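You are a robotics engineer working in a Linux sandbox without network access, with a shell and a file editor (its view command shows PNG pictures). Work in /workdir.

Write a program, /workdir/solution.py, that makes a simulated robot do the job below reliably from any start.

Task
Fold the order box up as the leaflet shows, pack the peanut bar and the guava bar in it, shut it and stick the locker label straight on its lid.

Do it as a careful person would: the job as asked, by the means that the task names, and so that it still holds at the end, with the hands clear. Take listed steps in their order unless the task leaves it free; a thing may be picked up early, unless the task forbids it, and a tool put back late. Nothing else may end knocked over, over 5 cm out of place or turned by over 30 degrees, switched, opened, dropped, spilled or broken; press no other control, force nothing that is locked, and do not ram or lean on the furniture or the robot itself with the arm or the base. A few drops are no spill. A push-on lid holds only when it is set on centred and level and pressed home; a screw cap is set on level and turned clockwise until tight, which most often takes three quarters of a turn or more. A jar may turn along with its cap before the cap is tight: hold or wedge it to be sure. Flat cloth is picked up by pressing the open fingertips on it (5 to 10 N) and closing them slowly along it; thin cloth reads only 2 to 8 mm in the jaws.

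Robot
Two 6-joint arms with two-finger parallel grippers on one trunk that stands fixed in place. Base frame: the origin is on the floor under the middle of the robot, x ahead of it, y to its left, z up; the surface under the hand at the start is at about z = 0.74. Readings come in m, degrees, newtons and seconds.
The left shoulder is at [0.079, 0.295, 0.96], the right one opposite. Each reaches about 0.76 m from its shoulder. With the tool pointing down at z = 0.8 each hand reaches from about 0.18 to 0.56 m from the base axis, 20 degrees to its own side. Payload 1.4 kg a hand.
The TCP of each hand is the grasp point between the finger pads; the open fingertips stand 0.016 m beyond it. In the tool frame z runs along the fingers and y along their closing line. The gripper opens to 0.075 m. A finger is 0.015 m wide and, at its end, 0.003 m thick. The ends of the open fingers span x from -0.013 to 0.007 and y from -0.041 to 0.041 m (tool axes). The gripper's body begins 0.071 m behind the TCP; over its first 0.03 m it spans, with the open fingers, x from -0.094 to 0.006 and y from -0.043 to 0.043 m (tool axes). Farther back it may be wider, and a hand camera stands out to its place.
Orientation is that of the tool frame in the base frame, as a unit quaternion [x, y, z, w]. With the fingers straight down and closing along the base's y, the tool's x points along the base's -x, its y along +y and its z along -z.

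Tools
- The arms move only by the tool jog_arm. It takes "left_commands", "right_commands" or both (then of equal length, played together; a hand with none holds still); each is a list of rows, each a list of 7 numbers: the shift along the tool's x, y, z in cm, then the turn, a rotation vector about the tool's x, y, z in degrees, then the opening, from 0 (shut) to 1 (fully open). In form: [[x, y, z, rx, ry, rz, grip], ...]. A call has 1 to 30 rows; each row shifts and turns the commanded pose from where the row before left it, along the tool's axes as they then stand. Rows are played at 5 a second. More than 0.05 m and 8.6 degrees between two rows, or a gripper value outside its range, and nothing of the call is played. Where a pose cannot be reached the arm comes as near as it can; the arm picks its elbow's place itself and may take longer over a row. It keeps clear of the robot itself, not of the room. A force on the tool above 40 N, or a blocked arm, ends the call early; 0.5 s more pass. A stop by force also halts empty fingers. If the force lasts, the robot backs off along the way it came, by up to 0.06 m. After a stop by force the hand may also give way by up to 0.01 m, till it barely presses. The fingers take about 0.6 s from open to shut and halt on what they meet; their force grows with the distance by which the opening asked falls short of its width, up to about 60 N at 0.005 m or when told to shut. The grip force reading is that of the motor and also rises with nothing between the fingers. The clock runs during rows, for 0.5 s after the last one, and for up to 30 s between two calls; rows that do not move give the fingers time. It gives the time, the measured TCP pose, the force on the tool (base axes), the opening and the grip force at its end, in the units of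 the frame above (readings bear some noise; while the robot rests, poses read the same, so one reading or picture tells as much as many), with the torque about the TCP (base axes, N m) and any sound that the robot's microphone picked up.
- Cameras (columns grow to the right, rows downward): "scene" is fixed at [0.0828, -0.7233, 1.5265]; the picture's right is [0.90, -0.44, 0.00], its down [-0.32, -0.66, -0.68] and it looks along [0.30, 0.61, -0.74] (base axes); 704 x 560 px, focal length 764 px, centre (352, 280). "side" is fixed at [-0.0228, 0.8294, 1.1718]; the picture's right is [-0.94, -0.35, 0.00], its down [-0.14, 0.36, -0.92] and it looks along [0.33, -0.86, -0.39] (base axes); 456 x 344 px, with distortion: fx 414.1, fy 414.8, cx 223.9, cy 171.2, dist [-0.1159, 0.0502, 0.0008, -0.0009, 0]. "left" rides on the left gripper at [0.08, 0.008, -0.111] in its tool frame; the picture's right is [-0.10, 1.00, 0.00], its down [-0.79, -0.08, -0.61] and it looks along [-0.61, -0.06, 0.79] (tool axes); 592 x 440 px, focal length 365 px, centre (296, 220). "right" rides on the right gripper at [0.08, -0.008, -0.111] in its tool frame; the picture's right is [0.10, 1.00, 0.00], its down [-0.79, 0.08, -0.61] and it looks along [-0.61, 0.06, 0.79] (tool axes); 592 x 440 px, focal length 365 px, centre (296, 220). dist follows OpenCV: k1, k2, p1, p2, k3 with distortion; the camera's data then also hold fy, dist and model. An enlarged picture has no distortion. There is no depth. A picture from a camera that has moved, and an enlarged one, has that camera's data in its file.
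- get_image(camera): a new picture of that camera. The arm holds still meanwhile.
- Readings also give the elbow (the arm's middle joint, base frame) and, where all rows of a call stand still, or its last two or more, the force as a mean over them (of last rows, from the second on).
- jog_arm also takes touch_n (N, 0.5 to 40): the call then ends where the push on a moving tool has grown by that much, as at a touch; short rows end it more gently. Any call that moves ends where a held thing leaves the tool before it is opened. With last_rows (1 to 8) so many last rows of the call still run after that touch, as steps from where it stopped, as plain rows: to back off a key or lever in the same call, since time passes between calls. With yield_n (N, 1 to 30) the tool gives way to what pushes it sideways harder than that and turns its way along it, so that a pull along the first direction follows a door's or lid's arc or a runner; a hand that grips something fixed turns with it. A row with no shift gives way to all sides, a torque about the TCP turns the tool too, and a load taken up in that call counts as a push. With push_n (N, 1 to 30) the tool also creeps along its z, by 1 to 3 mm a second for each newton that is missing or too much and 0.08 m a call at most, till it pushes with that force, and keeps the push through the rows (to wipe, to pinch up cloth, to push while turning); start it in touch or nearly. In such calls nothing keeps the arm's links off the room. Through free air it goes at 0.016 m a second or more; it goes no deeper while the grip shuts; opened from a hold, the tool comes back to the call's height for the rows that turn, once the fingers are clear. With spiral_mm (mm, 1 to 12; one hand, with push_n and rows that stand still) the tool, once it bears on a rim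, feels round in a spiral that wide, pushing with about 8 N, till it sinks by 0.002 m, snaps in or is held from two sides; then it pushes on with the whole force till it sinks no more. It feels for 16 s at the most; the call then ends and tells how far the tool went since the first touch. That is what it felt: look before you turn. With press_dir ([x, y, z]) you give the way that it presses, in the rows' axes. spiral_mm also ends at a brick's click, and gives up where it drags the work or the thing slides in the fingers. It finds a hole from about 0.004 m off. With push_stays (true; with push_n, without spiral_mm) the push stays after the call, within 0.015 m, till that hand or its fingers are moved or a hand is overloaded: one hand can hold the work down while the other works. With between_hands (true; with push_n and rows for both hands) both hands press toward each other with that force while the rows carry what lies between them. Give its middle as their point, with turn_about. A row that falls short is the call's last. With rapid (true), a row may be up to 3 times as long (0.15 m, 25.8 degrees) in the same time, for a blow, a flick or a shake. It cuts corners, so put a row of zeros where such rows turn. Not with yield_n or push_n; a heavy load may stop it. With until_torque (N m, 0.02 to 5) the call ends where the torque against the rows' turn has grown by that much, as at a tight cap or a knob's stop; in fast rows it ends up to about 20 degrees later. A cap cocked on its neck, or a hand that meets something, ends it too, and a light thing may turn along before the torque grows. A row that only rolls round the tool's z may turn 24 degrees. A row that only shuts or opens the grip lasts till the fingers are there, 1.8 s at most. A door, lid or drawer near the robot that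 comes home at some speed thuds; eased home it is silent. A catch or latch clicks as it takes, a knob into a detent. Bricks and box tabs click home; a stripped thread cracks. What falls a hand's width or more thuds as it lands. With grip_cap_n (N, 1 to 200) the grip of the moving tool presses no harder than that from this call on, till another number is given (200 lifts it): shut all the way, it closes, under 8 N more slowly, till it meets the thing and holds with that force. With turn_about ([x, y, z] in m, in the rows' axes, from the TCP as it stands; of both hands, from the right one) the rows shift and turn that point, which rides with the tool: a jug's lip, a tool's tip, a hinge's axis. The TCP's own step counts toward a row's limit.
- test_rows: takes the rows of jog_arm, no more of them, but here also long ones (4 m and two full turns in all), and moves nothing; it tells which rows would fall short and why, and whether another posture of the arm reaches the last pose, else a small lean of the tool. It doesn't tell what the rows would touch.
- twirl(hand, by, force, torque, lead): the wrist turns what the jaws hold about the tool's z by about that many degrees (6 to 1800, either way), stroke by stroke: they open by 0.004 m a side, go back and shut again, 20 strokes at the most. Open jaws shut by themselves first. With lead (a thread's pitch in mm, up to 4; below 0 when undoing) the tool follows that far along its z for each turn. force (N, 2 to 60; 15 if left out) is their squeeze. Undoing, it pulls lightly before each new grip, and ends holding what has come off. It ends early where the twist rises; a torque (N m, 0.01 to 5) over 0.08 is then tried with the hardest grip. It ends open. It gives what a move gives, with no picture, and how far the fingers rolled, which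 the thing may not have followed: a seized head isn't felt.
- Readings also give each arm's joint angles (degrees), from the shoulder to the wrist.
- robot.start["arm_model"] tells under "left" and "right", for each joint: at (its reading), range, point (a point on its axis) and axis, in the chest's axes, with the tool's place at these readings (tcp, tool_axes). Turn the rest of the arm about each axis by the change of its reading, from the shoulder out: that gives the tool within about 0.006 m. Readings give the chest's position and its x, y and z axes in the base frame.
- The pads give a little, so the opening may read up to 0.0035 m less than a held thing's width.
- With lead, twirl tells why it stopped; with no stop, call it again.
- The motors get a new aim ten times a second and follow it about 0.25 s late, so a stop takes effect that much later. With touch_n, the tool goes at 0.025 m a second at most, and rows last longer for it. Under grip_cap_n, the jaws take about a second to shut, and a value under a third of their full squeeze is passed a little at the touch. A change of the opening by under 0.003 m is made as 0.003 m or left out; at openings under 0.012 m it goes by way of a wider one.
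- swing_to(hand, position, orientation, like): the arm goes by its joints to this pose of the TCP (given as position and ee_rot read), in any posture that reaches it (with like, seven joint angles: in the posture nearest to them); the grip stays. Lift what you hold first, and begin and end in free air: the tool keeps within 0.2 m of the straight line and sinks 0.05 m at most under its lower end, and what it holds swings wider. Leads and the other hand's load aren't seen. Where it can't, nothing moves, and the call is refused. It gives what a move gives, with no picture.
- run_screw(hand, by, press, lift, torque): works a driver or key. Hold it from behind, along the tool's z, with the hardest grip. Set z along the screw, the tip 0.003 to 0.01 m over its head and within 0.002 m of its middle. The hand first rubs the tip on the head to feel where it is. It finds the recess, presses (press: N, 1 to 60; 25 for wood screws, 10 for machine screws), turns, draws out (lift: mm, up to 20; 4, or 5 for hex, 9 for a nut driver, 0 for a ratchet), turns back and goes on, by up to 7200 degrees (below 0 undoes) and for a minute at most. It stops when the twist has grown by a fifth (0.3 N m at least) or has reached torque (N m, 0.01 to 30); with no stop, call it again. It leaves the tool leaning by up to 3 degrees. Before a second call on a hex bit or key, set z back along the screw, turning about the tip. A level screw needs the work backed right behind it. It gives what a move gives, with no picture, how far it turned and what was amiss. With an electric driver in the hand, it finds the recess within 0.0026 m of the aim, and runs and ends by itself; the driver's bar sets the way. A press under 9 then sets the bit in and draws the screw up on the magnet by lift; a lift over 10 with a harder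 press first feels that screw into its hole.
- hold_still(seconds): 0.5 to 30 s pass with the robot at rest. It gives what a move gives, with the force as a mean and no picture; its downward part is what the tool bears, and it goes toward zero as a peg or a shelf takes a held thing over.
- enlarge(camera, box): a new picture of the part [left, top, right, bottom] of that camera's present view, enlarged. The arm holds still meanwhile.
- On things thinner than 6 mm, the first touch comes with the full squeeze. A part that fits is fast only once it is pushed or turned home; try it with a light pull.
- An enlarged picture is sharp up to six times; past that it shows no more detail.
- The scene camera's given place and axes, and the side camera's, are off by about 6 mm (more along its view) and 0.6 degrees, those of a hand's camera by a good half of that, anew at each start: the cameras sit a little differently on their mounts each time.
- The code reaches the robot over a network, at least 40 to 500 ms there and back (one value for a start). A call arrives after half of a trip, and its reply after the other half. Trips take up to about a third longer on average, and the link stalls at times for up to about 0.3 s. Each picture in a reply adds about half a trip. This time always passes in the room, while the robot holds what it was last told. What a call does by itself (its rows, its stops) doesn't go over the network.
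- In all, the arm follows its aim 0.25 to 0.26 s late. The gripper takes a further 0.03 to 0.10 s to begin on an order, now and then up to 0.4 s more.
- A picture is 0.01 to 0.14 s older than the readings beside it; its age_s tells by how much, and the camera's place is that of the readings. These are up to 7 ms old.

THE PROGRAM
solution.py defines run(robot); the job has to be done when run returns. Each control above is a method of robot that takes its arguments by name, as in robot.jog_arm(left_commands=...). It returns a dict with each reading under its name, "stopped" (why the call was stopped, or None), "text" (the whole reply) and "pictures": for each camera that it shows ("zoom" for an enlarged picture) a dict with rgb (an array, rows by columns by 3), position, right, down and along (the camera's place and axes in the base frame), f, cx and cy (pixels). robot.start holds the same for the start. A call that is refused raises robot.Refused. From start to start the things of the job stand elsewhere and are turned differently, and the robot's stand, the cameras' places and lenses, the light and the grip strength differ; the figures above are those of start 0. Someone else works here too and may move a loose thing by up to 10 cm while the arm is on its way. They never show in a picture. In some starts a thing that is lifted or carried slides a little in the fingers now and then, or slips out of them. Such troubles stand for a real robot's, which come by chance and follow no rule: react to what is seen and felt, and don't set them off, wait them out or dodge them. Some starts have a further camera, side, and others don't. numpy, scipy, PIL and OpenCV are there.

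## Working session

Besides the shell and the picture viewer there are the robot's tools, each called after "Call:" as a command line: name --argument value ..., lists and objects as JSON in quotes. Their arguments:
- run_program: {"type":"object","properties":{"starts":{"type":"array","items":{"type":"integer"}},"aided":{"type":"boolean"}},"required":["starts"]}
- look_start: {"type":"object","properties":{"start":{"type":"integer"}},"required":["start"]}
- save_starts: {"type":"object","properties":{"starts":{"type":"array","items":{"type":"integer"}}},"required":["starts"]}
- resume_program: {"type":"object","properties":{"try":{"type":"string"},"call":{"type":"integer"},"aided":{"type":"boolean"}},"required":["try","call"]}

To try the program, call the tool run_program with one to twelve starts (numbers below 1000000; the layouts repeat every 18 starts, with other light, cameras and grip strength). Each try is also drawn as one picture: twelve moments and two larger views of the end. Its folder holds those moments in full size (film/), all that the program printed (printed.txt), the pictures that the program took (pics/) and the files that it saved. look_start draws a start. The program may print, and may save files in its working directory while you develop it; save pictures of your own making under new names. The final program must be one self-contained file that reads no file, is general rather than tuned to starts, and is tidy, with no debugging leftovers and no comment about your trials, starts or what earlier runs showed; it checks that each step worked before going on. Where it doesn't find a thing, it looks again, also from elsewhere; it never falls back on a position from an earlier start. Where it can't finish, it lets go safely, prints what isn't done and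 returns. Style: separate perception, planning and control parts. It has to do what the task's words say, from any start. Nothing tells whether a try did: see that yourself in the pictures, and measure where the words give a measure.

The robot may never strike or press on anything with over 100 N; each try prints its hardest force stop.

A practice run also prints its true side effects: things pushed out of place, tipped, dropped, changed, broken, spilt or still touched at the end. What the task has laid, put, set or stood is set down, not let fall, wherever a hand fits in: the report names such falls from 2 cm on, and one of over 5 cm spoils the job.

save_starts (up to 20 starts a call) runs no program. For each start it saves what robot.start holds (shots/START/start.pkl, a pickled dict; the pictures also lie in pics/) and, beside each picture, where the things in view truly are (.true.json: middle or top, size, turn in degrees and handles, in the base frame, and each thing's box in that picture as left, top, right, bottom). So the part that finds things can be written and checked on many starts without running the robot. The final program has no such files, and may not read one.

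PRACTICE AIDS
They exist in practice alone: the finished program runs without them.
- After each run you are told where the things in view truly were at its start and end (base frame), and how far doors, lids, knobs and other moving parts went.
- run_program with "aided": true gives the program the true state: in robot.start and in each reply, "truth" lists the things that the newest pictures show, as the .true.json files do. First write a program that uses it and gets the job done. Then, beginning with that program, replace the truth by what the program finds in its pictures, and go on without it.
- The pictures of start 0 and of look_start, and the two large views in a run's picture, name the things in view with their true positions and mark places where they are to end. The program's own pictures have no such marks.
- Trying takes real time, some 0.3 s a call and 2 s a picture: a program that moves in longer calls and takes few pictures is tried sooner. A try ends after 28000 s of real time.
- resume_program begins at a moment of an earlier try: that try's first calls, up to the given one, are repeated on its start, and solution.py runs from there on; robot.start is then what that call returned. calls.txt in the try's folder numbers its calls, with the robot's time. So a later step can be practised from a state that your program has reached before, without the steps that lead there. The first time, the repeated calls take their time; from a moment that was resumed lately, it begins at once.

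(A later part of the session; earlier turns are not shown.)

```bash
cd /workdir; ls; wc -l src/*.py dev/*.py; ls runs | tail -12
```

```text
__pycache__
bd.sh
build.sh
bx.sh
bx_old.sh
dev
dry.py
dryall.sh
ed.py
exp
lib.py
mont.py
off.py
out.sh
pics
plot.py
rep.sh
runs
shots
sm.py
solution.py
src
src_old
src_old1
src_old2
src_old3
src_old4
src_old5
start0
tmp
v.py
   212 src/a_geom.py
    88 src/b_model.py
    64 src/c0_world.py
   247 src/c2_vision.py
   150 src/c3_things.py
    72 src/c4_armmodel.py
   267 src/d_plan.py
    16 src/f0_poses.py
   345 src/f1_moves.py
   216 src/f2_moves.py
   111 src/f3_places.py
   186 src/g0_body.py
   130 src/g1_hands.py
   184 src/g2_eyes.py
   379 src/h_job.py
    30 dev/a_util.py
   217 dev/b_harness.py
    32 dev/c_replay.py
  2946 total
097_start46
097_start48
097_start50
098_start48
099_start55
099_start57
099_start58
099_start60
099_start62
099_start65
099_start66
099_start70
```

```bash
cd /workdir; cat src/h_job.py
```

```text
# ==============================================================================================
# THE JOB
# ==============================================================================================

ON_BACK_WALL = partial(press_holds, spots=[(100, v, 1.5) for v in (-75, -40, 40, 75)])
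ON_BOTTOM = partial(press_holds, spots=[(25, v, 1.5, 90) for v in (-100, -50, 50, 100)])
ON_SIDE_PANELS = partial(press_holds, spots=[(10, v, 1.5, 0) for v in (-200, -185, 185, 200)], force=22.0)
ON_SIDES = partial(press_holds, spots=[(10, -190, 1.5, 0), (10, 190, 1.5, 0), *((0, v, 1.5, 90) for v in (-100, -60, 60, 100))])

FRONT = ["front", "left front ear", "right front ear"]
BITTEN = FRONT + ["bottom"]
WALLS = {"front": (front_wall_folds, FRONT), "back": (back_wall_folds, ["tuck", "lid", "back"])}
EARS = ["left back ear", "left front ear", "right back ear", "right front ear"]
LABEL_BALLS = chain_of_balls((-25, 0, 15, 18), (25, 0, 15, 18), 3)
ACROSS = dict(zip(BARS, (-32, 32)))  # mm from the tray's middle to where each bar is laid
TRAY = dict.fromkeys(["front", "back", *side_panels("left"), *side_panels("right")], 90.0)
SHUT = {"lid": 91.0, "tuck": 90.0}
TRIES = 4


def expect(condition, otherwise):
    if not condition:
        raise Failure(otherwise)


class Job:
    def __init__(self, robot):
        self.world = World()
        self.hands = Hands(Body(robot), self.world)
        self.eyes, self.planner = Eyes(self.hands), self.hands.planner
        self.surveyed = self.label_taken = self.labelled = False

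    def stages(self):
        """What is to be done, how it is done, and how to tell that it is."""
        def bent(name, least, most=180):
            return lambda: least <= self.world.angles[name] <= most

        return [("finding the things", self.find_things, lambda: self.surveyed),
                ("breaking the creases", self.break_creases, bent("front", 18)),
                ("front wall", partial(self.raise_wall, "front"), bent("front", 85, 100)),
                ("back wall", partial(self.raise_wall, "back"), bent("back", 85, 100)),
                *((ear, partial(self.fold_ear, ear), bent(ear, least)) for least in (70, 84) for ear in EARS),
                *((side + " side wall", partial(self.roll_side, side), partial(self.is_latched, side)) for side in SIDES),
                *(("packing the " + bar, partial(self.pack, bar), partial(self.is_packed, bar)) for bar in BARS),
                ("tuck flap", self.fold_tuck, bent("tuck", 48)),
                *((side + " wing", partial(self.fold_wing, side), bent(side + " wing", 88)) for side in SIDES),
                ("shutting the lid", self.shut_lid, bent("lid", 79)),
                ("laying the label", self.lay_label, self.is_label_laid),
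                ("pressing the label on", self.press_label, lambda: self.labelled)]

    def is_latched(self, side):
        return side + " inner" in self.world.fast

    def is_packed(self, name):
        return name not in self.world.bars

    def is_label_laid(self):
        return self.label_taken and self.eyes.label_on(lid_middle(self.world)) is not None

    def attempt(self, what, act, is_done):
        """Works at a stage until it is done; after a try that fails, the hands are freed and the box is seen afresh."""
        self.planner.setbacks = []
        for tries_left in reversed(range(TRIES)):
            try:
                if tries_left < TRIES - 1:
                    self.planner.setbacks.append(self.hands.last_way)
                    self.free_hands()
                    if self.surveyed:
                        self.eyes.look(reach=15)
                if not is_done():
                    act()
                return expect(is_done(), "it didn't hold")
            except Failure:
                if not tries_left:
                    raise

    def free_hands(self):
        hands = self.hands
        for side in sorted(SIDES, key=lambda side: bool(hands.holding) and hands.holding.side == side):
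            hands.withdraw(side)
        hands.park(*SIDES)

    def prepare(self, ways, touched, holds=None):
        """Chooses among the ways to make a move on the box and those to hold it meanwhile, takes the hold
        and brings the other hand to its start. Gives the move for the box as it is seen from there."""
        world, hands = self.world, self.hands

        def approached(move):
            hands.approach(move)
            self.eyes.look([*self.eyes.fixed, move.side])
            return apart(world.box, planned) < 0.01 and replace(move, steps=moved(move.steps, world.box @ inv(planned)))

        for _ in range(TRIES):
            planned = world.box
            if holds:
                move, hold = self.planner.best_with_hold(ways(world), touched, hands.with_present(holds(world)))
            else:
                move, hold = self.planner.best(ways(world), touched), None
            if not hands.has_hold(hold):
                hands.let_go()
                hold = hold and approached(hold)
                if hold:
                    hands.take_hold(hold)
                if (holds and not hold) or "bottom" in world.worked:
                    continue
            move = approached(move)
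            if move:
                return move
            hands.let_go()
        raise Failure("the box doesn't stay where it is")

    def make(self, ways, touched, holds=None):
        move = self.prepare(ways, touched, holds)
        self.hands.lead(move.side, move.steps)
        self.stand_back()

    def stand_back(self, reach=8):
        """Takes both hands away, so that all cameras see the box, and looks at it."""
        self.hands.let_go()
        self.hands.park(*sorted(SIDES, key=lambda side: side != self.hands.last_way[0]))
        self.eyes.look(reach=reach)

    def keep_in_place(self, yaw=0.0):
        """Takes the box back to its work place if it has got away from there and a hand can get at it."""
        goal = slid(work_place(self.world), (0, 0, yaw))
        (distance, angle), ways = gap(self.world.box, goal), partial(box_returns, goal=goal)
        if (distance > 0.02 or angle > 6) and self.planner.least_cost(ways(self.world), FRONT) < 4:
            self.make(ways, FRONT)

    def find_things(self):
        self.hands.park(*SIDES)
        self.eyes.find_blank()
        self.eyes.survey()
        self.eyes.measure_arms()
        self.eyes.survey()
        self.surveyed = True

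    def first_place_cost(self, box):
        world = copy(self.world)
        world.box, world.bars = box, {}
        try:
            move, _ = Planner(world, self.hands.arms).best_with_hold(first_folds(world, work_place(world)), BITTEN, ON_BACK_WALL(world))
        except Failure:
            return np.inf
        return move.cost + first_place_costs(world, [box])[0]

    def place_blank(self):
        """Moves the bars out of the way and slides the flat blank to where its first fold can be made."""
        world = self.world
        least, goal = min(((self.first_place_cost(box), box) for box in first_places(world)), key=lambda entry: entry[0])
        for strokes in range(14):
            course = blank_course(world, goal)
            is_placed = self.first_place_cost(world.box) < least + 1.5 + 0.3 * strokes
            points = needed_room(world, [world.box] if is_placed else course)
            ill_placed = [name for name in BARS if bar_room(world.bars[name], points) < 0.008 or strokes < 3 and not self.can_pack(name)]
            if ill_placed:
                self.shift_bar(ill_placed[0], points)
            elif is_placed:
                return
            else:
                self.slide_blank(course[:4])
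            self.eyes.look(reach=20)
        raise Failure("the flat box doesn't slide into place")

    def slide_blank(self, course):
        world, hands = self.world, self.hands
        left = self.planner.best(slides(world, course, "left"), ())
        right = self.planner.best_beside(slides(world, course, "right"), (), left)
        for move in (left, right):
            hands.travel(move.side, move.steps[0].tip, 0.0)
        if self.eyes.look(list(self.eyes.fixed)) < 0.008:
            hands.body.follow(left=left.steps, right=right.steps)
            world.box = course[-1]

    def break_creases(self):
        world, hands = self.world, self.hands
        self.place_blank()
        goal = work_place(world)
        move = self.prepare(partial(first_folds, goal=goal), BITTEN, ON_BACK_WALL)
        bite, fold, carry = sections(move)
        hands.lead(move.side, bite)
        self.eyes.look()
        expect(world.angles["bottom"] > 2, "the finger slipped off the front edge")
        hands.lead(move.side, fold)
        hands.let_go()
        hands.park(OTHER[move.side])
        self.eyes.look()
        expect(world.angles["bottom"] > 20, "the front wall isn't in the fingers")
        hands.lead(move.side, carry)
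        self.stand_back(15)

    def raise_wall(self, name):
        """Bends a wall so far over that it springs back to upright."""
        world, hands, (ways, touched) = self.world, self.hands, WALLS[name]
        self.keep_in_place()
        move = self.prepare(partial(ways, goal=EARS_LANDED), touched, ON_BOTTOM if name == "front" else ON_SIDE_PANELS)
        (bending, release), planned, force = sections(move), world.box, 8.0

        def press(force, lead=0.0):
            return wall_press(world, name, moved(bending, world.box @ inv(planned))[-1], force, lead)

        hands.lead(move.side, bending)
        lack = UPRIGHT / KEPT - EARS_LANDED
        while force < 27 and lack > 2 and apart(world.box, planned) < 0.01:
            hands.lead(move.side, [press(force, min(3.0, 0.6 * lack))])
            self.eyes.look()
            before, lack = lack, UPRIGHT / KEPT - world.angles[name]
            force += np.clip((lack - 2) / 2.2, 0.0, 2.8) + 1.2 * (before - lack < 1)
        hands.lead(move.side, [replace(press(force / 2), dwell=SETTING)] + moved(release, world.box @ inv(planned)))
        self.stand_back()

    def fold_ear(self, name):
        self.keep_in_place()
        self.make(partial(ear_folds, name=name, goal=150), [name], ON_SIDES)

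    def straighten_walls(self, holds):
        for name, (ways, touched) in WALLS.items():
            for goal in (92, 96):
                if self.world.angles[name] < UPRIGHT - 2.5:
                    self.make(partial(ways, goal=goal), touched, holds)

    def roll_side(self, side):
        world, body, other, panels = self.world, self.hands.body, OTHER[side], side_panels(side)
        self.keep_in_place()
        if self.is_latched(other):
            holds = partial(side_holds, side=other)
        else:
            holds = partial(press_holds, spots=[(u, SIGN[other] * 93, 1.5, 90) for u in (0, 12, 25)])
        if "click" not in body.heard:
            if world.angles[panels[0]] < 8:
                self.make(partial(side_lifts, side=side), panels[:3], holds)
                expect(world.angles[panels[0]] >= 8, "the finger slipped off the side panel's edge")
            if not self.is_latched(other):
                self.straighten_walls(holds)
            self.make(partial(side_rolls, side=side), panels, holds)
            expect(world.angles[panels[0]] > 80, "the side wall sprang back")
        self.make(partial(top_presses, side=side), panels)
        expect("click" in body.heard, "the tabs didn't click into their slots")
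        world.angles.update(dict.fromkeys(panels, 90.0))
        world.fast, body.heard = world.fast | set(panels), ""

    def reach_for(self, name, place, ways, touched):
        """Brings a hand to the start of the best way to take a thing. Gives that move for the
        thing as it is seen from there, and the thing's pose."""
        for _ in range(TRIES):
            planned, move = place, self.planner.best(ways(place), touched)
            self.hands.approach(move)
            place = self.eyes.locate(name, planned, [move.side])
            if apart(place, planned, 0.04) < 0.012:
                taking, rest = sections(move)
                return replace(move, steps=moved(taking, place @ inv(planned)) + rest), place
        raise Failure("the %s doesn't stay where it is" % name)

    def carry_bar(self, name, ways, into_box=False):
        """Takes a bar to where the best of the ways leads, and tells the pose that it should then have."""
        world, hands = self.world, self.hands
        move, world.bars[name] = self.reach_for(name, world.bars[name], ways, [name])
        (taking, laying), side, arm = sections(move), move.side, hands.arms[move.side]
        hands.lead(side, taking)
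        expect(0.04 < arm.opening < 0.058, "the %s isn't in the fingers" % name)
        world.carried, planned, held = name, world.box, inv(taking[-2].tip) @ world.bars[name]
        load = np.column_stack([apply(held, BAR_BALLS[:, :3]), BAR_BALLS[:, 3]])
        try:
            hands.travel(side, laying[0].tip, load=load)
            if into_box:
                self.eyes.look()
                laying = moved(laying, world.box @ inv(planned))
        except Failure:
            hands.travel(side, taking[-1].tip, load=load)
            hands.lead(side, [Step(taking[-2].tip, pace=0.004)])
            raise
        finally:
            world.carried = None
        expect(arm.opening > 0.01, "the %s slipped out of the fingers" % name)
        hands.lead(side, laying)
        return next(step.tip for step in laying if step.squeeze) @ held

    def shift_bar(self, name, points):
        laid = self.carry_bar(name, partial(bar_shifts, goals=bar_rests(self.world, name, points)))
        self.hands.park(*SIDES)
        self.world.bars[name] = self.eyes.locate(name, laid)

    def can_pack(self, name):
        """Whether a hand can take a bar from where it lies into the tray, once that stands at its work place."""
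        world = copy(self.world)
        world.box, world.angles = work_place(world), TRAY
        return Planner(world, self.hands.arms).least_cost(bar_packs(world, world.bars[name], ACROSS[name]), [name]) < 5

    def pack(self, name):
        world = self.world
        self.keep_in_place()
        world.bars.update({bar: self.eyes.locate(bar, place) for bar, place in world.bars.items()})
        for _ in range(2):
            if not self.can_pack(name):
                self.shift_bar(name, around(world.corners(), 0.04) * [1, 1, 0] + TABLE * Z)
        self.carry_bar(name, partial(bar_packs, world, across=ACROSS[name]), into_box=True)
        expect(self.eyes.is_in_box(name), "the %s isn't seen in the box" % name)
        del world.bars[name]

    def fold_tuck(self):
        self.keep_in_place()
        self.make(partial(tuck_folds, goal=122), ["tuck"])

    def fold_wing(self, side):
        self.keep_in_place()
        self.make(partial(wing_folds, side=side, goal=161), [side + " wing"], partial(front_holds, side=OTHER[side]))

    def label_cost(self, yaw):
        """How hard it would be to get the label onto the shut box if that were turned so."""
        world = copy(self.world)
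        world.box, world.angles = slid(work_place(world), (0, 0, yaw)), {**world.angles, **SHUT}
        return Planner(world, self.hands.arms).least_cost(label_takes(world, world.label), ["feeder", "lid"]) + (yaw / 40) ** 2

    def shut_lid(self):
        world, hands = self.world, self.hands
        self.keep_in_place(min((0, 15, 30, 45, -15, -30), key=self.label_cost))
        move = self.prepare(lid_shuts, ["tuck", "lid"])
        tucking, pressing = sections(move)
        hands.lead(move.side, tucking)
        planned = world.box
        self.eyes.look(reach=15)
        expect(world.angles["lid"] > 64 and world.angles["tuck"] > 92, "the tuck flap isn't inside the front wall")
        hands.lead(move.side, moved(pressing, world.box @ inv(planned)))
        self.stand_back(12)

    def bring_label(self, side, held):
        """Takes the label over the lid and tells the pose of its strip in the hand, which is expected to be as given."""
        for _ in range(3):
            self.hands.travel(side, label_laying(self.world, side, held).steps[0].tip, load=LABEL_BALLS)
            self.hands.park(OTHER[side])
            tip = self.hands.arms[side].tip
            seen = self.eyes.held_strip(tip @ held)
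            expect(seen is not None, "the label isn't in the fingers")
            held, turn = inv(tip) @ seen, gap(seen, tip @ held)[1]
            if turn < 7:
                break
        self.eyes.look()
        return held

    def lay_label(self):
        world, hands, eyes = self.world, self.hands, self.eyes
        world.angles, world.fast = {**world.angles, **SHUT}, set(NAMES)
        move, _ = self.reach_for("label", world.label, partial(label_takes, world), ["feeder", "lid"])
        side, self.label_taken = move.side, True
        hands.lead(side, sections(move)[0])
        laying = label_laying(world, side, self.bring_label(side, inv(label_grip(*move.note)) @ HANGING_STRIP))
        hold = self.planner.best_beside(label_holds(world, OTHER[side]), ["lid"], laying, 0.08)
        down, out = sections(laying)
        hands.lead(side, down)
        hands.travel(hold.side, hold.steps[0].tip, 0.0)
        hands.take_hold(hold)
        hands.lead(side, out)
        hands.park(side)
        hands.let_go()
        hands.park(hold.side)
        eyes.look()

    def press_label(self):
        self.make(label_presses, ["lid"])
        self.hands.park(*SIDES)
        lid = lid_middle(self.world)
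        label = self.eyes.label_on(lid)
        expect(label is not None and apart(label, lid) < 0.015, "the label isn't seen straight on the lid")
        self.labelled = True


def run(robot):
    job = Job(robot)
    stages = job.stages()
    try:
        while stages:
            job.attempt(*stages[0])
            stages.pop(0)
    except (Failure, robot.Refused) as failure:
        print("Stopped at '%s': %s. Not done: %s." % (stages[0][0], failure, ", ".join(stage[0] for stage in stages)))
        try:
            job.free_hands()
        except (Failure, robot.Refused) as failure:
            print("The hands aren't clear: %s." % failure)
```

```bash
cd /workdir; cat src/f1_moves.py
```

```text
class Hinge:
    """A crease as it stands in the room. Angle 0 is in line with the parent panel."""

    def __init__(self, world, name, **moved):
        panel = PANELS[name]
        frame = world.frames(**moved).get(panel.parent, world.box)
        self.name, self.pivot = name, apply(frame, panel.pivot)
        self.axis, self.outward, self.up = (frame[:3, :3] @ d for d in (panel.axis, panel.outward, Z))
        self.moment = world.crease_strength * np.ptp(panel.outline @ panel.axis)

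    def ray(self, angle):
        return cos(angle) * self.outward + sin(angle) * self.up

    def point(self, along, radius, angle, above=0.0):
        return self.pivot + (along * self.axis + radius * self.ray(angle) + above * self.ray(angle + 90)) * MM

    def resistance(self, angle, radius):
        """The force with which the crease is bent on, at this angle and radius."""
        return self.moment / (radius * MM) * self.ray(angle + 90)


def astride(hinge, angle, flip, slant=0.0):
    """A hand that points down a panel at this angle with a finger on either face, leaning by
    the slant along the crease. Flip tells which finger is on the upper face."""
    y, z = flip * hinge.ray(angle + 90), -cos(slant) * hinge.ray(angle) - sin(slant) * hinge.axis
    return np.column_stack([np.cross(y, z), y, z])


def drawn_back(tip, by):
    return tip @ pose(p=(0.0, 0.0, -by))


@dataclass
class OuterFinger:
    """An open hand over a panel's free edge that works it with the pad of its outer finger.
    The tilt is the hand's lean away from the crease; lengths are in mm."""
    hinge: Hinge
    width: float
    along: float
    flip: int
    slant: float = 0.0

    def step(self, point, tilt, opening, **more):
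        R = astride(self.hinge, 90 - tilt, self.flip, self.slant)
        return Step(shifted(standing(R, point), self.flip * R[:, 1] * opening * MM / 2), opening * MM, **more)

    def bite(self, angle, press=7.0):
        """The fingertip comes down beside the flat panel, bears against its cut edge and
        carries that up until the crease has given; it then lets the panel down again."""
        hinge = self.hinge

        def at(beyond, lifted=0.0, above=-2.0, **more):
            return self.step(hinge.point(self.along, self.width + beyond, lifted, above), 7, 55, **more)

        def carrying(lifted, effort, force=press):
            push = effort * hinge.resistance(lifted, self.width) - force * hinge.ray(lifted)
            return at(-1, lifted, push=push, angles={hinge.name: lifted}, pace=0.007)

        return [at(8, above=30), at(8, above=8, exact=True), at(7, push=-2.5 * Z, pace=0.003),
                at(0, push=-1.5 * Z - 9 * hinge.outward), at(-1, push=-1.5 * Z - 9 * hinge.outward),
                at(-1, push=-1.5 * Z - press * hinge.outward),
                *(carrying(a, min(1.2, a / 12)) for a in span(3, angle, 11)),
                carrying(angle / 2, 0.3, press / 2), carrying(angle / 3, 0, 0), at(10, angle / 3, check=True)]

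    def under(self, angle, tilt, overlap, opening, effort=1.0, press=0.0, clear=0.0, **more):
        """The finger behind the panel at this angle, reaching past its edge by the overlap."""
        hinge, radius = self.hinge, self.width
        if angle < 90 - tilt:
            point = hinge.point(self.along, radius, angle, -1.5) - overlap * MM * hinge.ray(90 - tilt)
        else:
            radius -= overlap
            point = hinge.point(self.along, radius, angle, -1.5)
        push = effort * hinge.resistance(angle, radius) - press * hinge.ray(angle)
        return self.step(point + clear * MM * hinge.outward, tilt, opening, push=push, angles={hinge.name: angle}, **more)


def press_holds(world, spots, force=18.0):
    """Ways to press the box down at any of the spots (box frame, mm). A spot that also has a
    direction is pressed with open fingers that stand apart that way."""
    moves, tipped = [], world.angles["bottom"]
    for spot in spots:
        level = {"bottom": 0.0, "back": world.angles["back"] + tipped} if tipped > 4 and spot[0] < 56 else {}
        if len(spot) == 3:
            opening, hands = 0.0, [hand(*way) for way in product(range(-150, 180, 30), leans(0, 20, 35, 48))]
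        else:
            opening, hands = 0.06, [world.box[:3, :3] @ rot(Z, spot[3] + turn) @ hand(0, (lean, 0))
                                    for turn, lean in product((90, -90), range(-40, 41, 10))]
        for R in hands:
            tip = standing(R, apply(world.box, np.array(spot[:3]) * MM), opening)
            steps = [Step(shifted(tip, 0.04 * Z), opening), Step(shifted(tip, 0.004 * Z), opening),
                     Step(tip, opening, pace=0.003), Step(tip, opening, -force * Z, level)]
            moves += [Move(side, steps, 1.3 * (1 - R[2, 2] ** 2), spot) for side in SIDES]
    return moves


def pinch_hold(world, side, R, spot, force, panels, cost, note):
    """A hold on an upright wall, which is pinched at this spot (box frame, mm) and pushed down."""
    tip = pose(world.box[:3, :3] @ R, apply(world.box, np.array(spot) * MM))
    steps = [Step(shifted(tip, 0.052 * Z), 0.036), Step(tip, 0.036, exact=True), Step(tip, squeeze=force), Step(tip, push=-12 * Z)]
    return Move(side, steps, cost, note, panels)


def front_holds(world, side):
    return [pinch_hold(world, side, hand(-SIGN[side] * 90, (0, SIGN[side] * out)), (-56.5, SIGN[side] * 38, 33), 25.0,
                       ["front"], abs(out - 38) / 16, out) for out in (38, 30, 46)]


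def side_holds(world, side):
    return [pinch_hold(world, side, hand(0, (-back, 0)), (along, SIGN[side] * 89.8, 30), 16.0,
                       side_panels(side), abs(back - 25) / 25, (along, back)) for along, back in product((-20, -5, 10), (15, 25, 35, 45))]


def carried(world, name, grip, states, pace=0.008):
    """The steps of a hand that pinches a panel while the creases go through these states."""
    held = inv(world.frames(**grip.angles)[name]) @ grip.tip
    return [Step(world.frames(**state)[name] @ held, 0.0, angles=state, pace=pace) for state in states]


def first_folds(world, goal):
    """Ways to break both wall creases while the back wall is held down: the bottom is tipped up
    by the front wall's edge, then the front wall is pinched and bent as the bottom goes down.
    Without the hold, the hand then takes the box to the goal."""
    hinge, moves = Hinge(world, "bottom"), []
    for side, along, flip in product(SIDES, (-70, -50, -30, 30, 50, 70), (1, -1)):
        finger = OuterFinger(hinge, 171.8, along, flip)
        if -0.015 < hinge.point(along, finger.width, 0)[0] - world.table_edge < 0.022:
            continue
        steps = finger.bite(34)
        steps += [finger.under(7, 10, 18, 55, 0, clear=10), finger.under(7, 10, 18, 55, 0, 3),
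                  finger.under(20, 14, 18, 55, 0.5, 3), finger.under(35, 22, 20, 50, 1, 2),
                  finger.under(55, 35, 26, 30), finger.under(55, 35, 26, 3), finger.under(55, 35, 26, 0)]
        states = [{"bottom": tipped, "front": bent}
                  for tipped, bent in ((55, 0), (68, 0), (55, 15), (35, 45), (15, 75), (15, 85), (25, 65), (35, 50))]
        folds = carried(world, "front", steps[-2], states)
        folds[1].dwell = folds[5].dwell = 5.0
        folds[-1].check = True
        held = inv(world.frames(**states[-1])["front"]) @ folds[-1].tip
        tipped, level = {"bottom": 15.0, "front": 50.0, "back": 15.0}, {"bottom": 0.0, "front": 62.0, "back": 30.0}
        steps += folds
        for share, state in ((0.1, tipped), (0.5, {**level, "bottom": 4.0}), (1.0, level)):
            box = blend(world.box, goal, share)
            steps.append(Step(panel_frames(state, box)["front"] @ held, angles=state, box=box))
        steps += [replace(steps[-1], opening=0.04), Step(drawn_back(steps[-1].tip, 0.04), 0.04, angles={**level, "front": 47.0}, box=goal)]
        moves.append(Move(side, steps, (along / 80) ** 2, (along, flip)))
    return moves


def finger_hull(opening=0.0):
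    """Points along the edges of the two fingers, from the tip pose."""
    depth = np.arange(0, 66, 4.0)
    thick = np.interp(depth, [0, 25, 65], [3, 7, 24]) + opening / MM / 2
    return MM * np.vstack([np.column_stack([x + 0 * depth, s * thick, -depth])
                           for x in (6, -6 - 0.73 * depth) for s in (1, -1)])


FINGER_END = finger_hull()[finger_hull()[:, 2] == 0]


def against(frame, name, tip, away, face=-1):
    """The tip pose, backed away just so far that shut fingers stay off the panel's lower (-1) or
    upper face; and the point of the blank at which they then touch it."""
    corners = cv2.convexHull(PANELS[name].outline[:, :2].astype(np.float32))[:, 0]
    edges = np.roll(corners, -1, axis=0) - corners
    inward = np.column_stack([-edges[:, 1], edges[:, 0]])
    shifts = np.outer(np.arange(0, 0.05, 0.001), away)
    hull = apply(inv(frame) @ tip, finger_hull()) + (shifts @ frame[:3, :3])[:, None]
    covered = (hull[..., :2] @ inward.T >= (corners * inward).sum(axis=1)).all(axis=-1)
    sunk = np.where(covered, CARD / 2 - face * hull[..., 2], -1.0)
    free = np.argmin(np.r_[sunk.max(axis=1)[:-1] > 0, False])
    last = max(free - 1, 0)
    return shifted(tip, shifts[free]), hull[last, sunk[last] > sunk[last].max() - 0.002].mean(axis=0)


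def pushing(world, hinge, R, along, radius, angle, effort=1.0, clear=0.0, face=-1, **more):
    """The step at which shut fingers bear on a panel at this angle, at about this radius."""
    away = face * hinge.ray(max(angle, 90) + 90)
    tip = standing(R, hinge.point(along, radius * min(1.0, 0.3 + angle / 100), angle))
    tip = against(world.frames(**{hinge.name: angle})[hinge.name], hinge.name, tip, away, face)[0]
    return Step(shifted(tip, clear * MM * away), 0.0, -face * effort * hinge.resistance(angle, radius), {hinge.name: angle}, **more)


SETTING = 9.0  # seconds in which a crease that is held bent loses what it will of its spring
KEPT = 0.6  # the share of its angle that it keeps after that


def there_and_back(start, goal, stride=20, end=None):
    """The angles through which a crease is bent and let back, the share of its strength with
    which it resists at each, and whether that is the goal."""
    out, home = span(start, goal, stride), span(goal, end or KEPT * goal - 8, 1.5 * stride)[1:]
    efforts = np.r_[np.minimum(1, (out - start) / max(12, 0.6 * start)), (home - home[-1]) / (goal - home[-1]) * 0.7]
    return list(zip(np.r_[out, home], efforts, np.r_[out, home] == goal))


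UPRIGHT = 88.5  # the side walls roll in only if the front and back walls are within a few degrees of this
EARS_LANDED = 135.0  # a wall's angle from which on its flat ears bear on the side panels


def front_wall_folds(world, goal):
    hinge, moves, course = Hinge(world, "front"), [], there_and_back(world.angles["front"], goal, end=82)
    for heading, lean, along in product(range(-180, 180, 30), product((-12, -25), (-25, 0, 25)), (-40, 40)):
        R = world.box[:3, :3] @ hand(heading, lean)
        first, last = (pushing(world, hinge, R, along, 45, course[i][0], 0, 12) for i in (0, -1))
        last.angles = {"front": UPRIGHT}
        steps = [Step(shifted(first.tip, 0.045 * Z)), first]
        steps += [pushing(world, hinge, R, along, 45, angle, effort, check=is_goal) for angle, effort, is_goal in course]
        steps += [last, replace(last, tip=shifted(last.tip, 0.04 * Z))]
        moves += [Move(side, steps, 0.0, (heading, lean, along)) for side in SIDES]
    return moves


def back_wall_folds(world, goal):
    """Ways to swing the back wall over by the lid, which is still stiff on it: shut fingers come from
    the side and get behind the tuck flap. Once the ears have landed, they slide down onto the wall itself."""
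    hinge, moves, course = Hinge(world, "back"), [], there_and_back(world.angles["back"], goal, end=82)
    states = [{"back": angle, "lid": world.angles["lid"] + 7 * effort} for angle, effort, _ in course]
    frames = [world.frames(**state)["tuck"] for state in states]
    for side, heading, ahead in product(SIDES, range(-150, 180, 30), (0, 15, 30, 42)):
        steps, cost = [], 0.0
        for (angle, effort, is_goal), state, frame in zip(course, states, frames):
            lean = (-ahead * (1 - angle / 180), SIGN[side] * np.interp(angle, [30, 90, 140], [60, 50, 40]))
            tip = pose(world.box[:3, :3] @ hand(heading, lean), apply(frame, [0.245, SIGN[side] * 0.042, 0]))
            step = Step(against(frame, "tuck", tip, -frame[:3, 2])[0], 0.0, effort * hinge.resistance(angle, 188), state, 0.015)
            down = [step] + [replace(step, tip=standing(tip[:3, :3], hinge.point(-SIGN[side] * radius / 4, radius, angle - 2, -6)),
                                     push=hinge.resistance(angle, radius)) for radius in (150, 100, 48) if angle >= EARS_LANDED]
            steps += down[:-1] + [replace(down[-1], check=is_goal)] + down[-2::-1]
            cost = max(cost, (gap(tip, step.tip)[0] / 0.03) ** 2)
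        first, last = (shifted(steps[i].tip, -0.015 * frames[i][:3, 2]) for i in (0, -1))
        aside = 0.055 * SIGN[side] * world.box[:3, 1]
        steps = ([Step(shifted(first, aside + 0.02 * Z)), Step(shifted(first, 0.8 * aside)), Step(first)] + steps
                 + [Step(tip, angles={"back": UPRIGHT}, pace=0.015) for tip in (last, shifted(last, aside))])
        moves.append(Move(side, steps, cost, (heading, ahead)))
    return moves


def wall_press(world, name, step, force, lead=0.0):
    """From a step at which the fingers bear on a wall, that at which they press it on from where it now is."""
    hinge, angle = Hinge(world, name), world.angles[name] + lead
    point = apply(turn_about(hinge.pivot, hinge.axis, angle - step.angles[name]), step.tip[:3, 3])
    ears = {"%s %s ear" % (side, name): min(0.0, 2.2 * (EARS_LANDED + 2 - angle)) for side in SIDES}
    return Step(pose(step.tip[:3, :3], point), 0.0, force * hinge.ray(angle + 102), {name: angle, **ears})


# An ear's angle, and the left hand's heading and lean as it sweeps it there, clear of lid and wing
EAR_SWEEPS = {"front": [(0, 60, -12, 0), (25, 45, -18, 0), (50, 30, -20, 8), (75, 15, -20, 16), (100, 15, -20, 24), (150, 15, -12, 24)],
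              "back": [(10, 10, -12, 48), (40, 10, -18, 48), (100, 30, -30, 48), (125, 40, -36, 48), (150, 50, -42, 42)]}


def looked_up(table, key):
    keys, *columns = zip(*table)
    return [np.interp(key, keys, column) for column in columns]


def ear_folds(world, name, goal):
    """Ways to sweep an ear round its upright crease with shut fingers; at the back they pass under the wing."""
    side, wall, _ = name.split()
    rear, mirror = (1.0 if wall == "back" else -1.0), SIGN[side]
    course, moves = there_and_back(world.angles[name], goal, 22), []
    states = [{name: angle, wall: np.interp(angle, [0, 25, 100, 150], [world.angles[wall], 91, 89, 80])} for angle, _, _ in course]
    frames = [world.frames(**state)[name] for state in states]
    for turn, upright in product((0, -15, 15), (0, 8)):
        steps = []
        for (angle, effort, is_goal), state, frame in zip(course, states, frames):
            heading, ahead, out = looked_up(EAR_SWEEPS[wall], angle)
            R = world.box[:3, :3] @ hand(mirror * (heading + turn), (ahead + upright, mirror * out))
            point = apply(frame, [rear * 0.075, mirror * 0.09, 0]) + 0.033 * unit(mirror * frame[:3, 1] * [1, 1, 0])
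            point[2] = TABLE + np.interp(angle, [0, 150], [0.023, 0.019])
            tip = against(frame, name, standing(R, point), -unit(frame[:3, 2] * [1, 1, 0]))[0]
            steps.append(Step(tip, 0.0, 1.5 * effort * frame[:3, 2], state, dwell=is_goal * SETTING, tracked=effort == 1))
        first, last = (shifted(steps[i].tip, -0.012 * frames[i][:3, 2] * [1, 1, 0]) for i in (0, -1))
        clear = 0.035 * (Z + mirror * world.box[:3, 1])
        steps = [Step(shifted(first, clear)), Step(first, exact=True)] + steps
        rest = {**{ear: world.angles[ear] for ear in side_panels(side)[3:]}, wall: 80.0, name: KEPT * goal}
        steps += [Step(tip, angles=rest) for tip in (last, shifted(last, clear))]
        moves.append(Move(side, steps, abs(turn) / 30 + upright / 16, (turn, upright)))
    return moves


def side_lifts(world, side):
    hinge = Hinge(world, side + " outer")
    moves = []
    for flip, slant in product((1, -1), (-15, 0, 15)):
        finger = OuterFinger(hinge, 121.8, 0.0, flip, slant)
        steps = finger.bite(11, 5.0)
        steps += [finger.step(hinge.point(0, 121.8 + beyond, 0, above), 25, 55, push=push, pace=0.004)
                  for beyond, above, push in ((10, 6, 0 * Z), (8, -2, -2 * Z), (-10, -2, -Z - 5 * hinge.outward), (-14, 5, -1 * hinge.outward))]
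        steps += [finger.under(a, 30, 22, 55, e) for a, e in ((25, 1), (45, 1), (65, 1), (45, 0.5), (25, 0))]
        steps += [finger.under(25, 30, 22, 55, 0, clear=30)]
        moves.append(Move(side, steps + [replace(steps[-1], tip=shifted(steps[-1].tip, 0.03 * Z))], (slant / 10) ** 2, (flip, slant)))
    return moves


def side_rolls(world, side):
    """Ways to stand an outer wall up with shut fingers and to roll its inner wall over with one of
    them, while the other comes down behind the outer wall; at last they pinch the two together."""
    outer, top, inner = (side + part for part in (" outer", " top", " inner"))
    hinge, moves = Hinge(world, outer), []
    for flip, ahead, along, first_tilt in product((1, -1), (0, 12, 24), (-10, 0), (45, 34)):
        def facing(tilt):
            return astride(hinge, 90 - tilt, flip, -SIGN[side] * ahead)

        def rising(angle, clear=0.0):
            away = -hinge.ray(angle + 90)
            tip = pose(facing(np.interp(angle, [15, 90], [first_tilt, 20])), hinge.point(SIGN[side] * along, 104, angle))
            tip = against(world.frames(**{outer: angle})[inner], inner, tip, unit(away + hinge.outward))[0]
            return Step(shifted(tip, clear * hinge.outward), 0.0, hinge.resistance(angle, 110) * (not clear), {outer: angle}, 0.012)

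        def rolling(over, down, radius, backing, inward=0.0, **more):
            state = {outer: 90.0, top: over, inner: down}
            frame, R = world.frames(**state)[inner], facing(np.interp(over + down, [0, 100, 160], [20, 18, 0]))
            pad = apply(frame, [along * MM, SIGN[side] * (158.1 + radius) * MM, -CARD / 2])
            pad = pad + 0.003 * max(cos(over + down), 0) * hinge.outward
            opening = max(0.0, backing * MM - (pad - hinge.pivot) @ hinge.outward) / abs(R[:, 1] @ hinge.outward)
            push = hinge.moment / (radius * MM) * frame[:3, 2]
            if inward:
                push = push * Z - inward * hinge.outward
            return Step(shifted(standing(R, pad), -flip * R[:, 1] * opening / 2), opening, push, state, 0.005, **more)

        def closing(height, opening, press):
            point = hinge.point(SIGN[side] * along, 2 - opening / 2, 0, height)
            return Step(standing(facing(0), point), opening * MM, -press * Z - 1.5 * hinge.outward,
                        {outer: 90.0, top: 82.0, inner: 108.0 - opening}, 0.005)

        start = max(world.angles[outer], 14)
        first = rising(start, 0.025)
        steps = [Step(shifted(first.tip, 0.03 * Z)), first] + [rising(angle) for angle in span(start, 92, 20)]
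        steps += [rolling(20, 10, 36, -10), rolling(50, 10, 30, 10), rolling(85, 15, 26, 20), rolling(90, 30, 25, 2, 3, dwell=8.0)]
        steps += [closing(25, 38, 4), closing(1.5, 38, 4), closing(1.5, 28, 1), closing(1.5, 18, 0), closing(3, 10, 0)]
        low = closing(1.5, 10, 0).tip
        high = shifted(low, 0.009 * Z)
        steps += [Step(high, 0.014), Step(high, squeeze=6.0), Step(high, push=-5 * Z), Step(low, push=-12 * Z, pace=0.002), Step(low),
                  Step(low, 0.03, squeeze=FULL_GRIP), Step(shifted(low, 0.07 * Z), 0.03)]
        moves.append(Move(side, steps, (ahead / 40) ** 2 + (45 - first_tilt) / 15, (flip, ahead, along, first_tilt)))
    return moves


def top_presses(world, side):
    """Ways to press on a side wall's top, so that its tabs go all the way into their slots."""
    moves = []
    for back in (10, 18):
        R = world.box[:3, :3] @ hand(-90 * SIGN[side], (-back, 0))
        tip = standing(R, apply(world.box, [-0.012, SIGN[side] * 0.087, 0.0596]))
        above, home = Step(shifted(tip, 0.025 * Z)), dict.fromkeys(side_panels(side), 90.0)
        steps = [above, Step(shifted(tip, 0.006 * Z), exact=True), Step(tip, pace=0.003), Step(tip, 0.0, -16 * Z, home, dwell=1.0)]
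        moves.append(Move(side, steps + [Step(tip), above], back / 20, back))
    return moves
```

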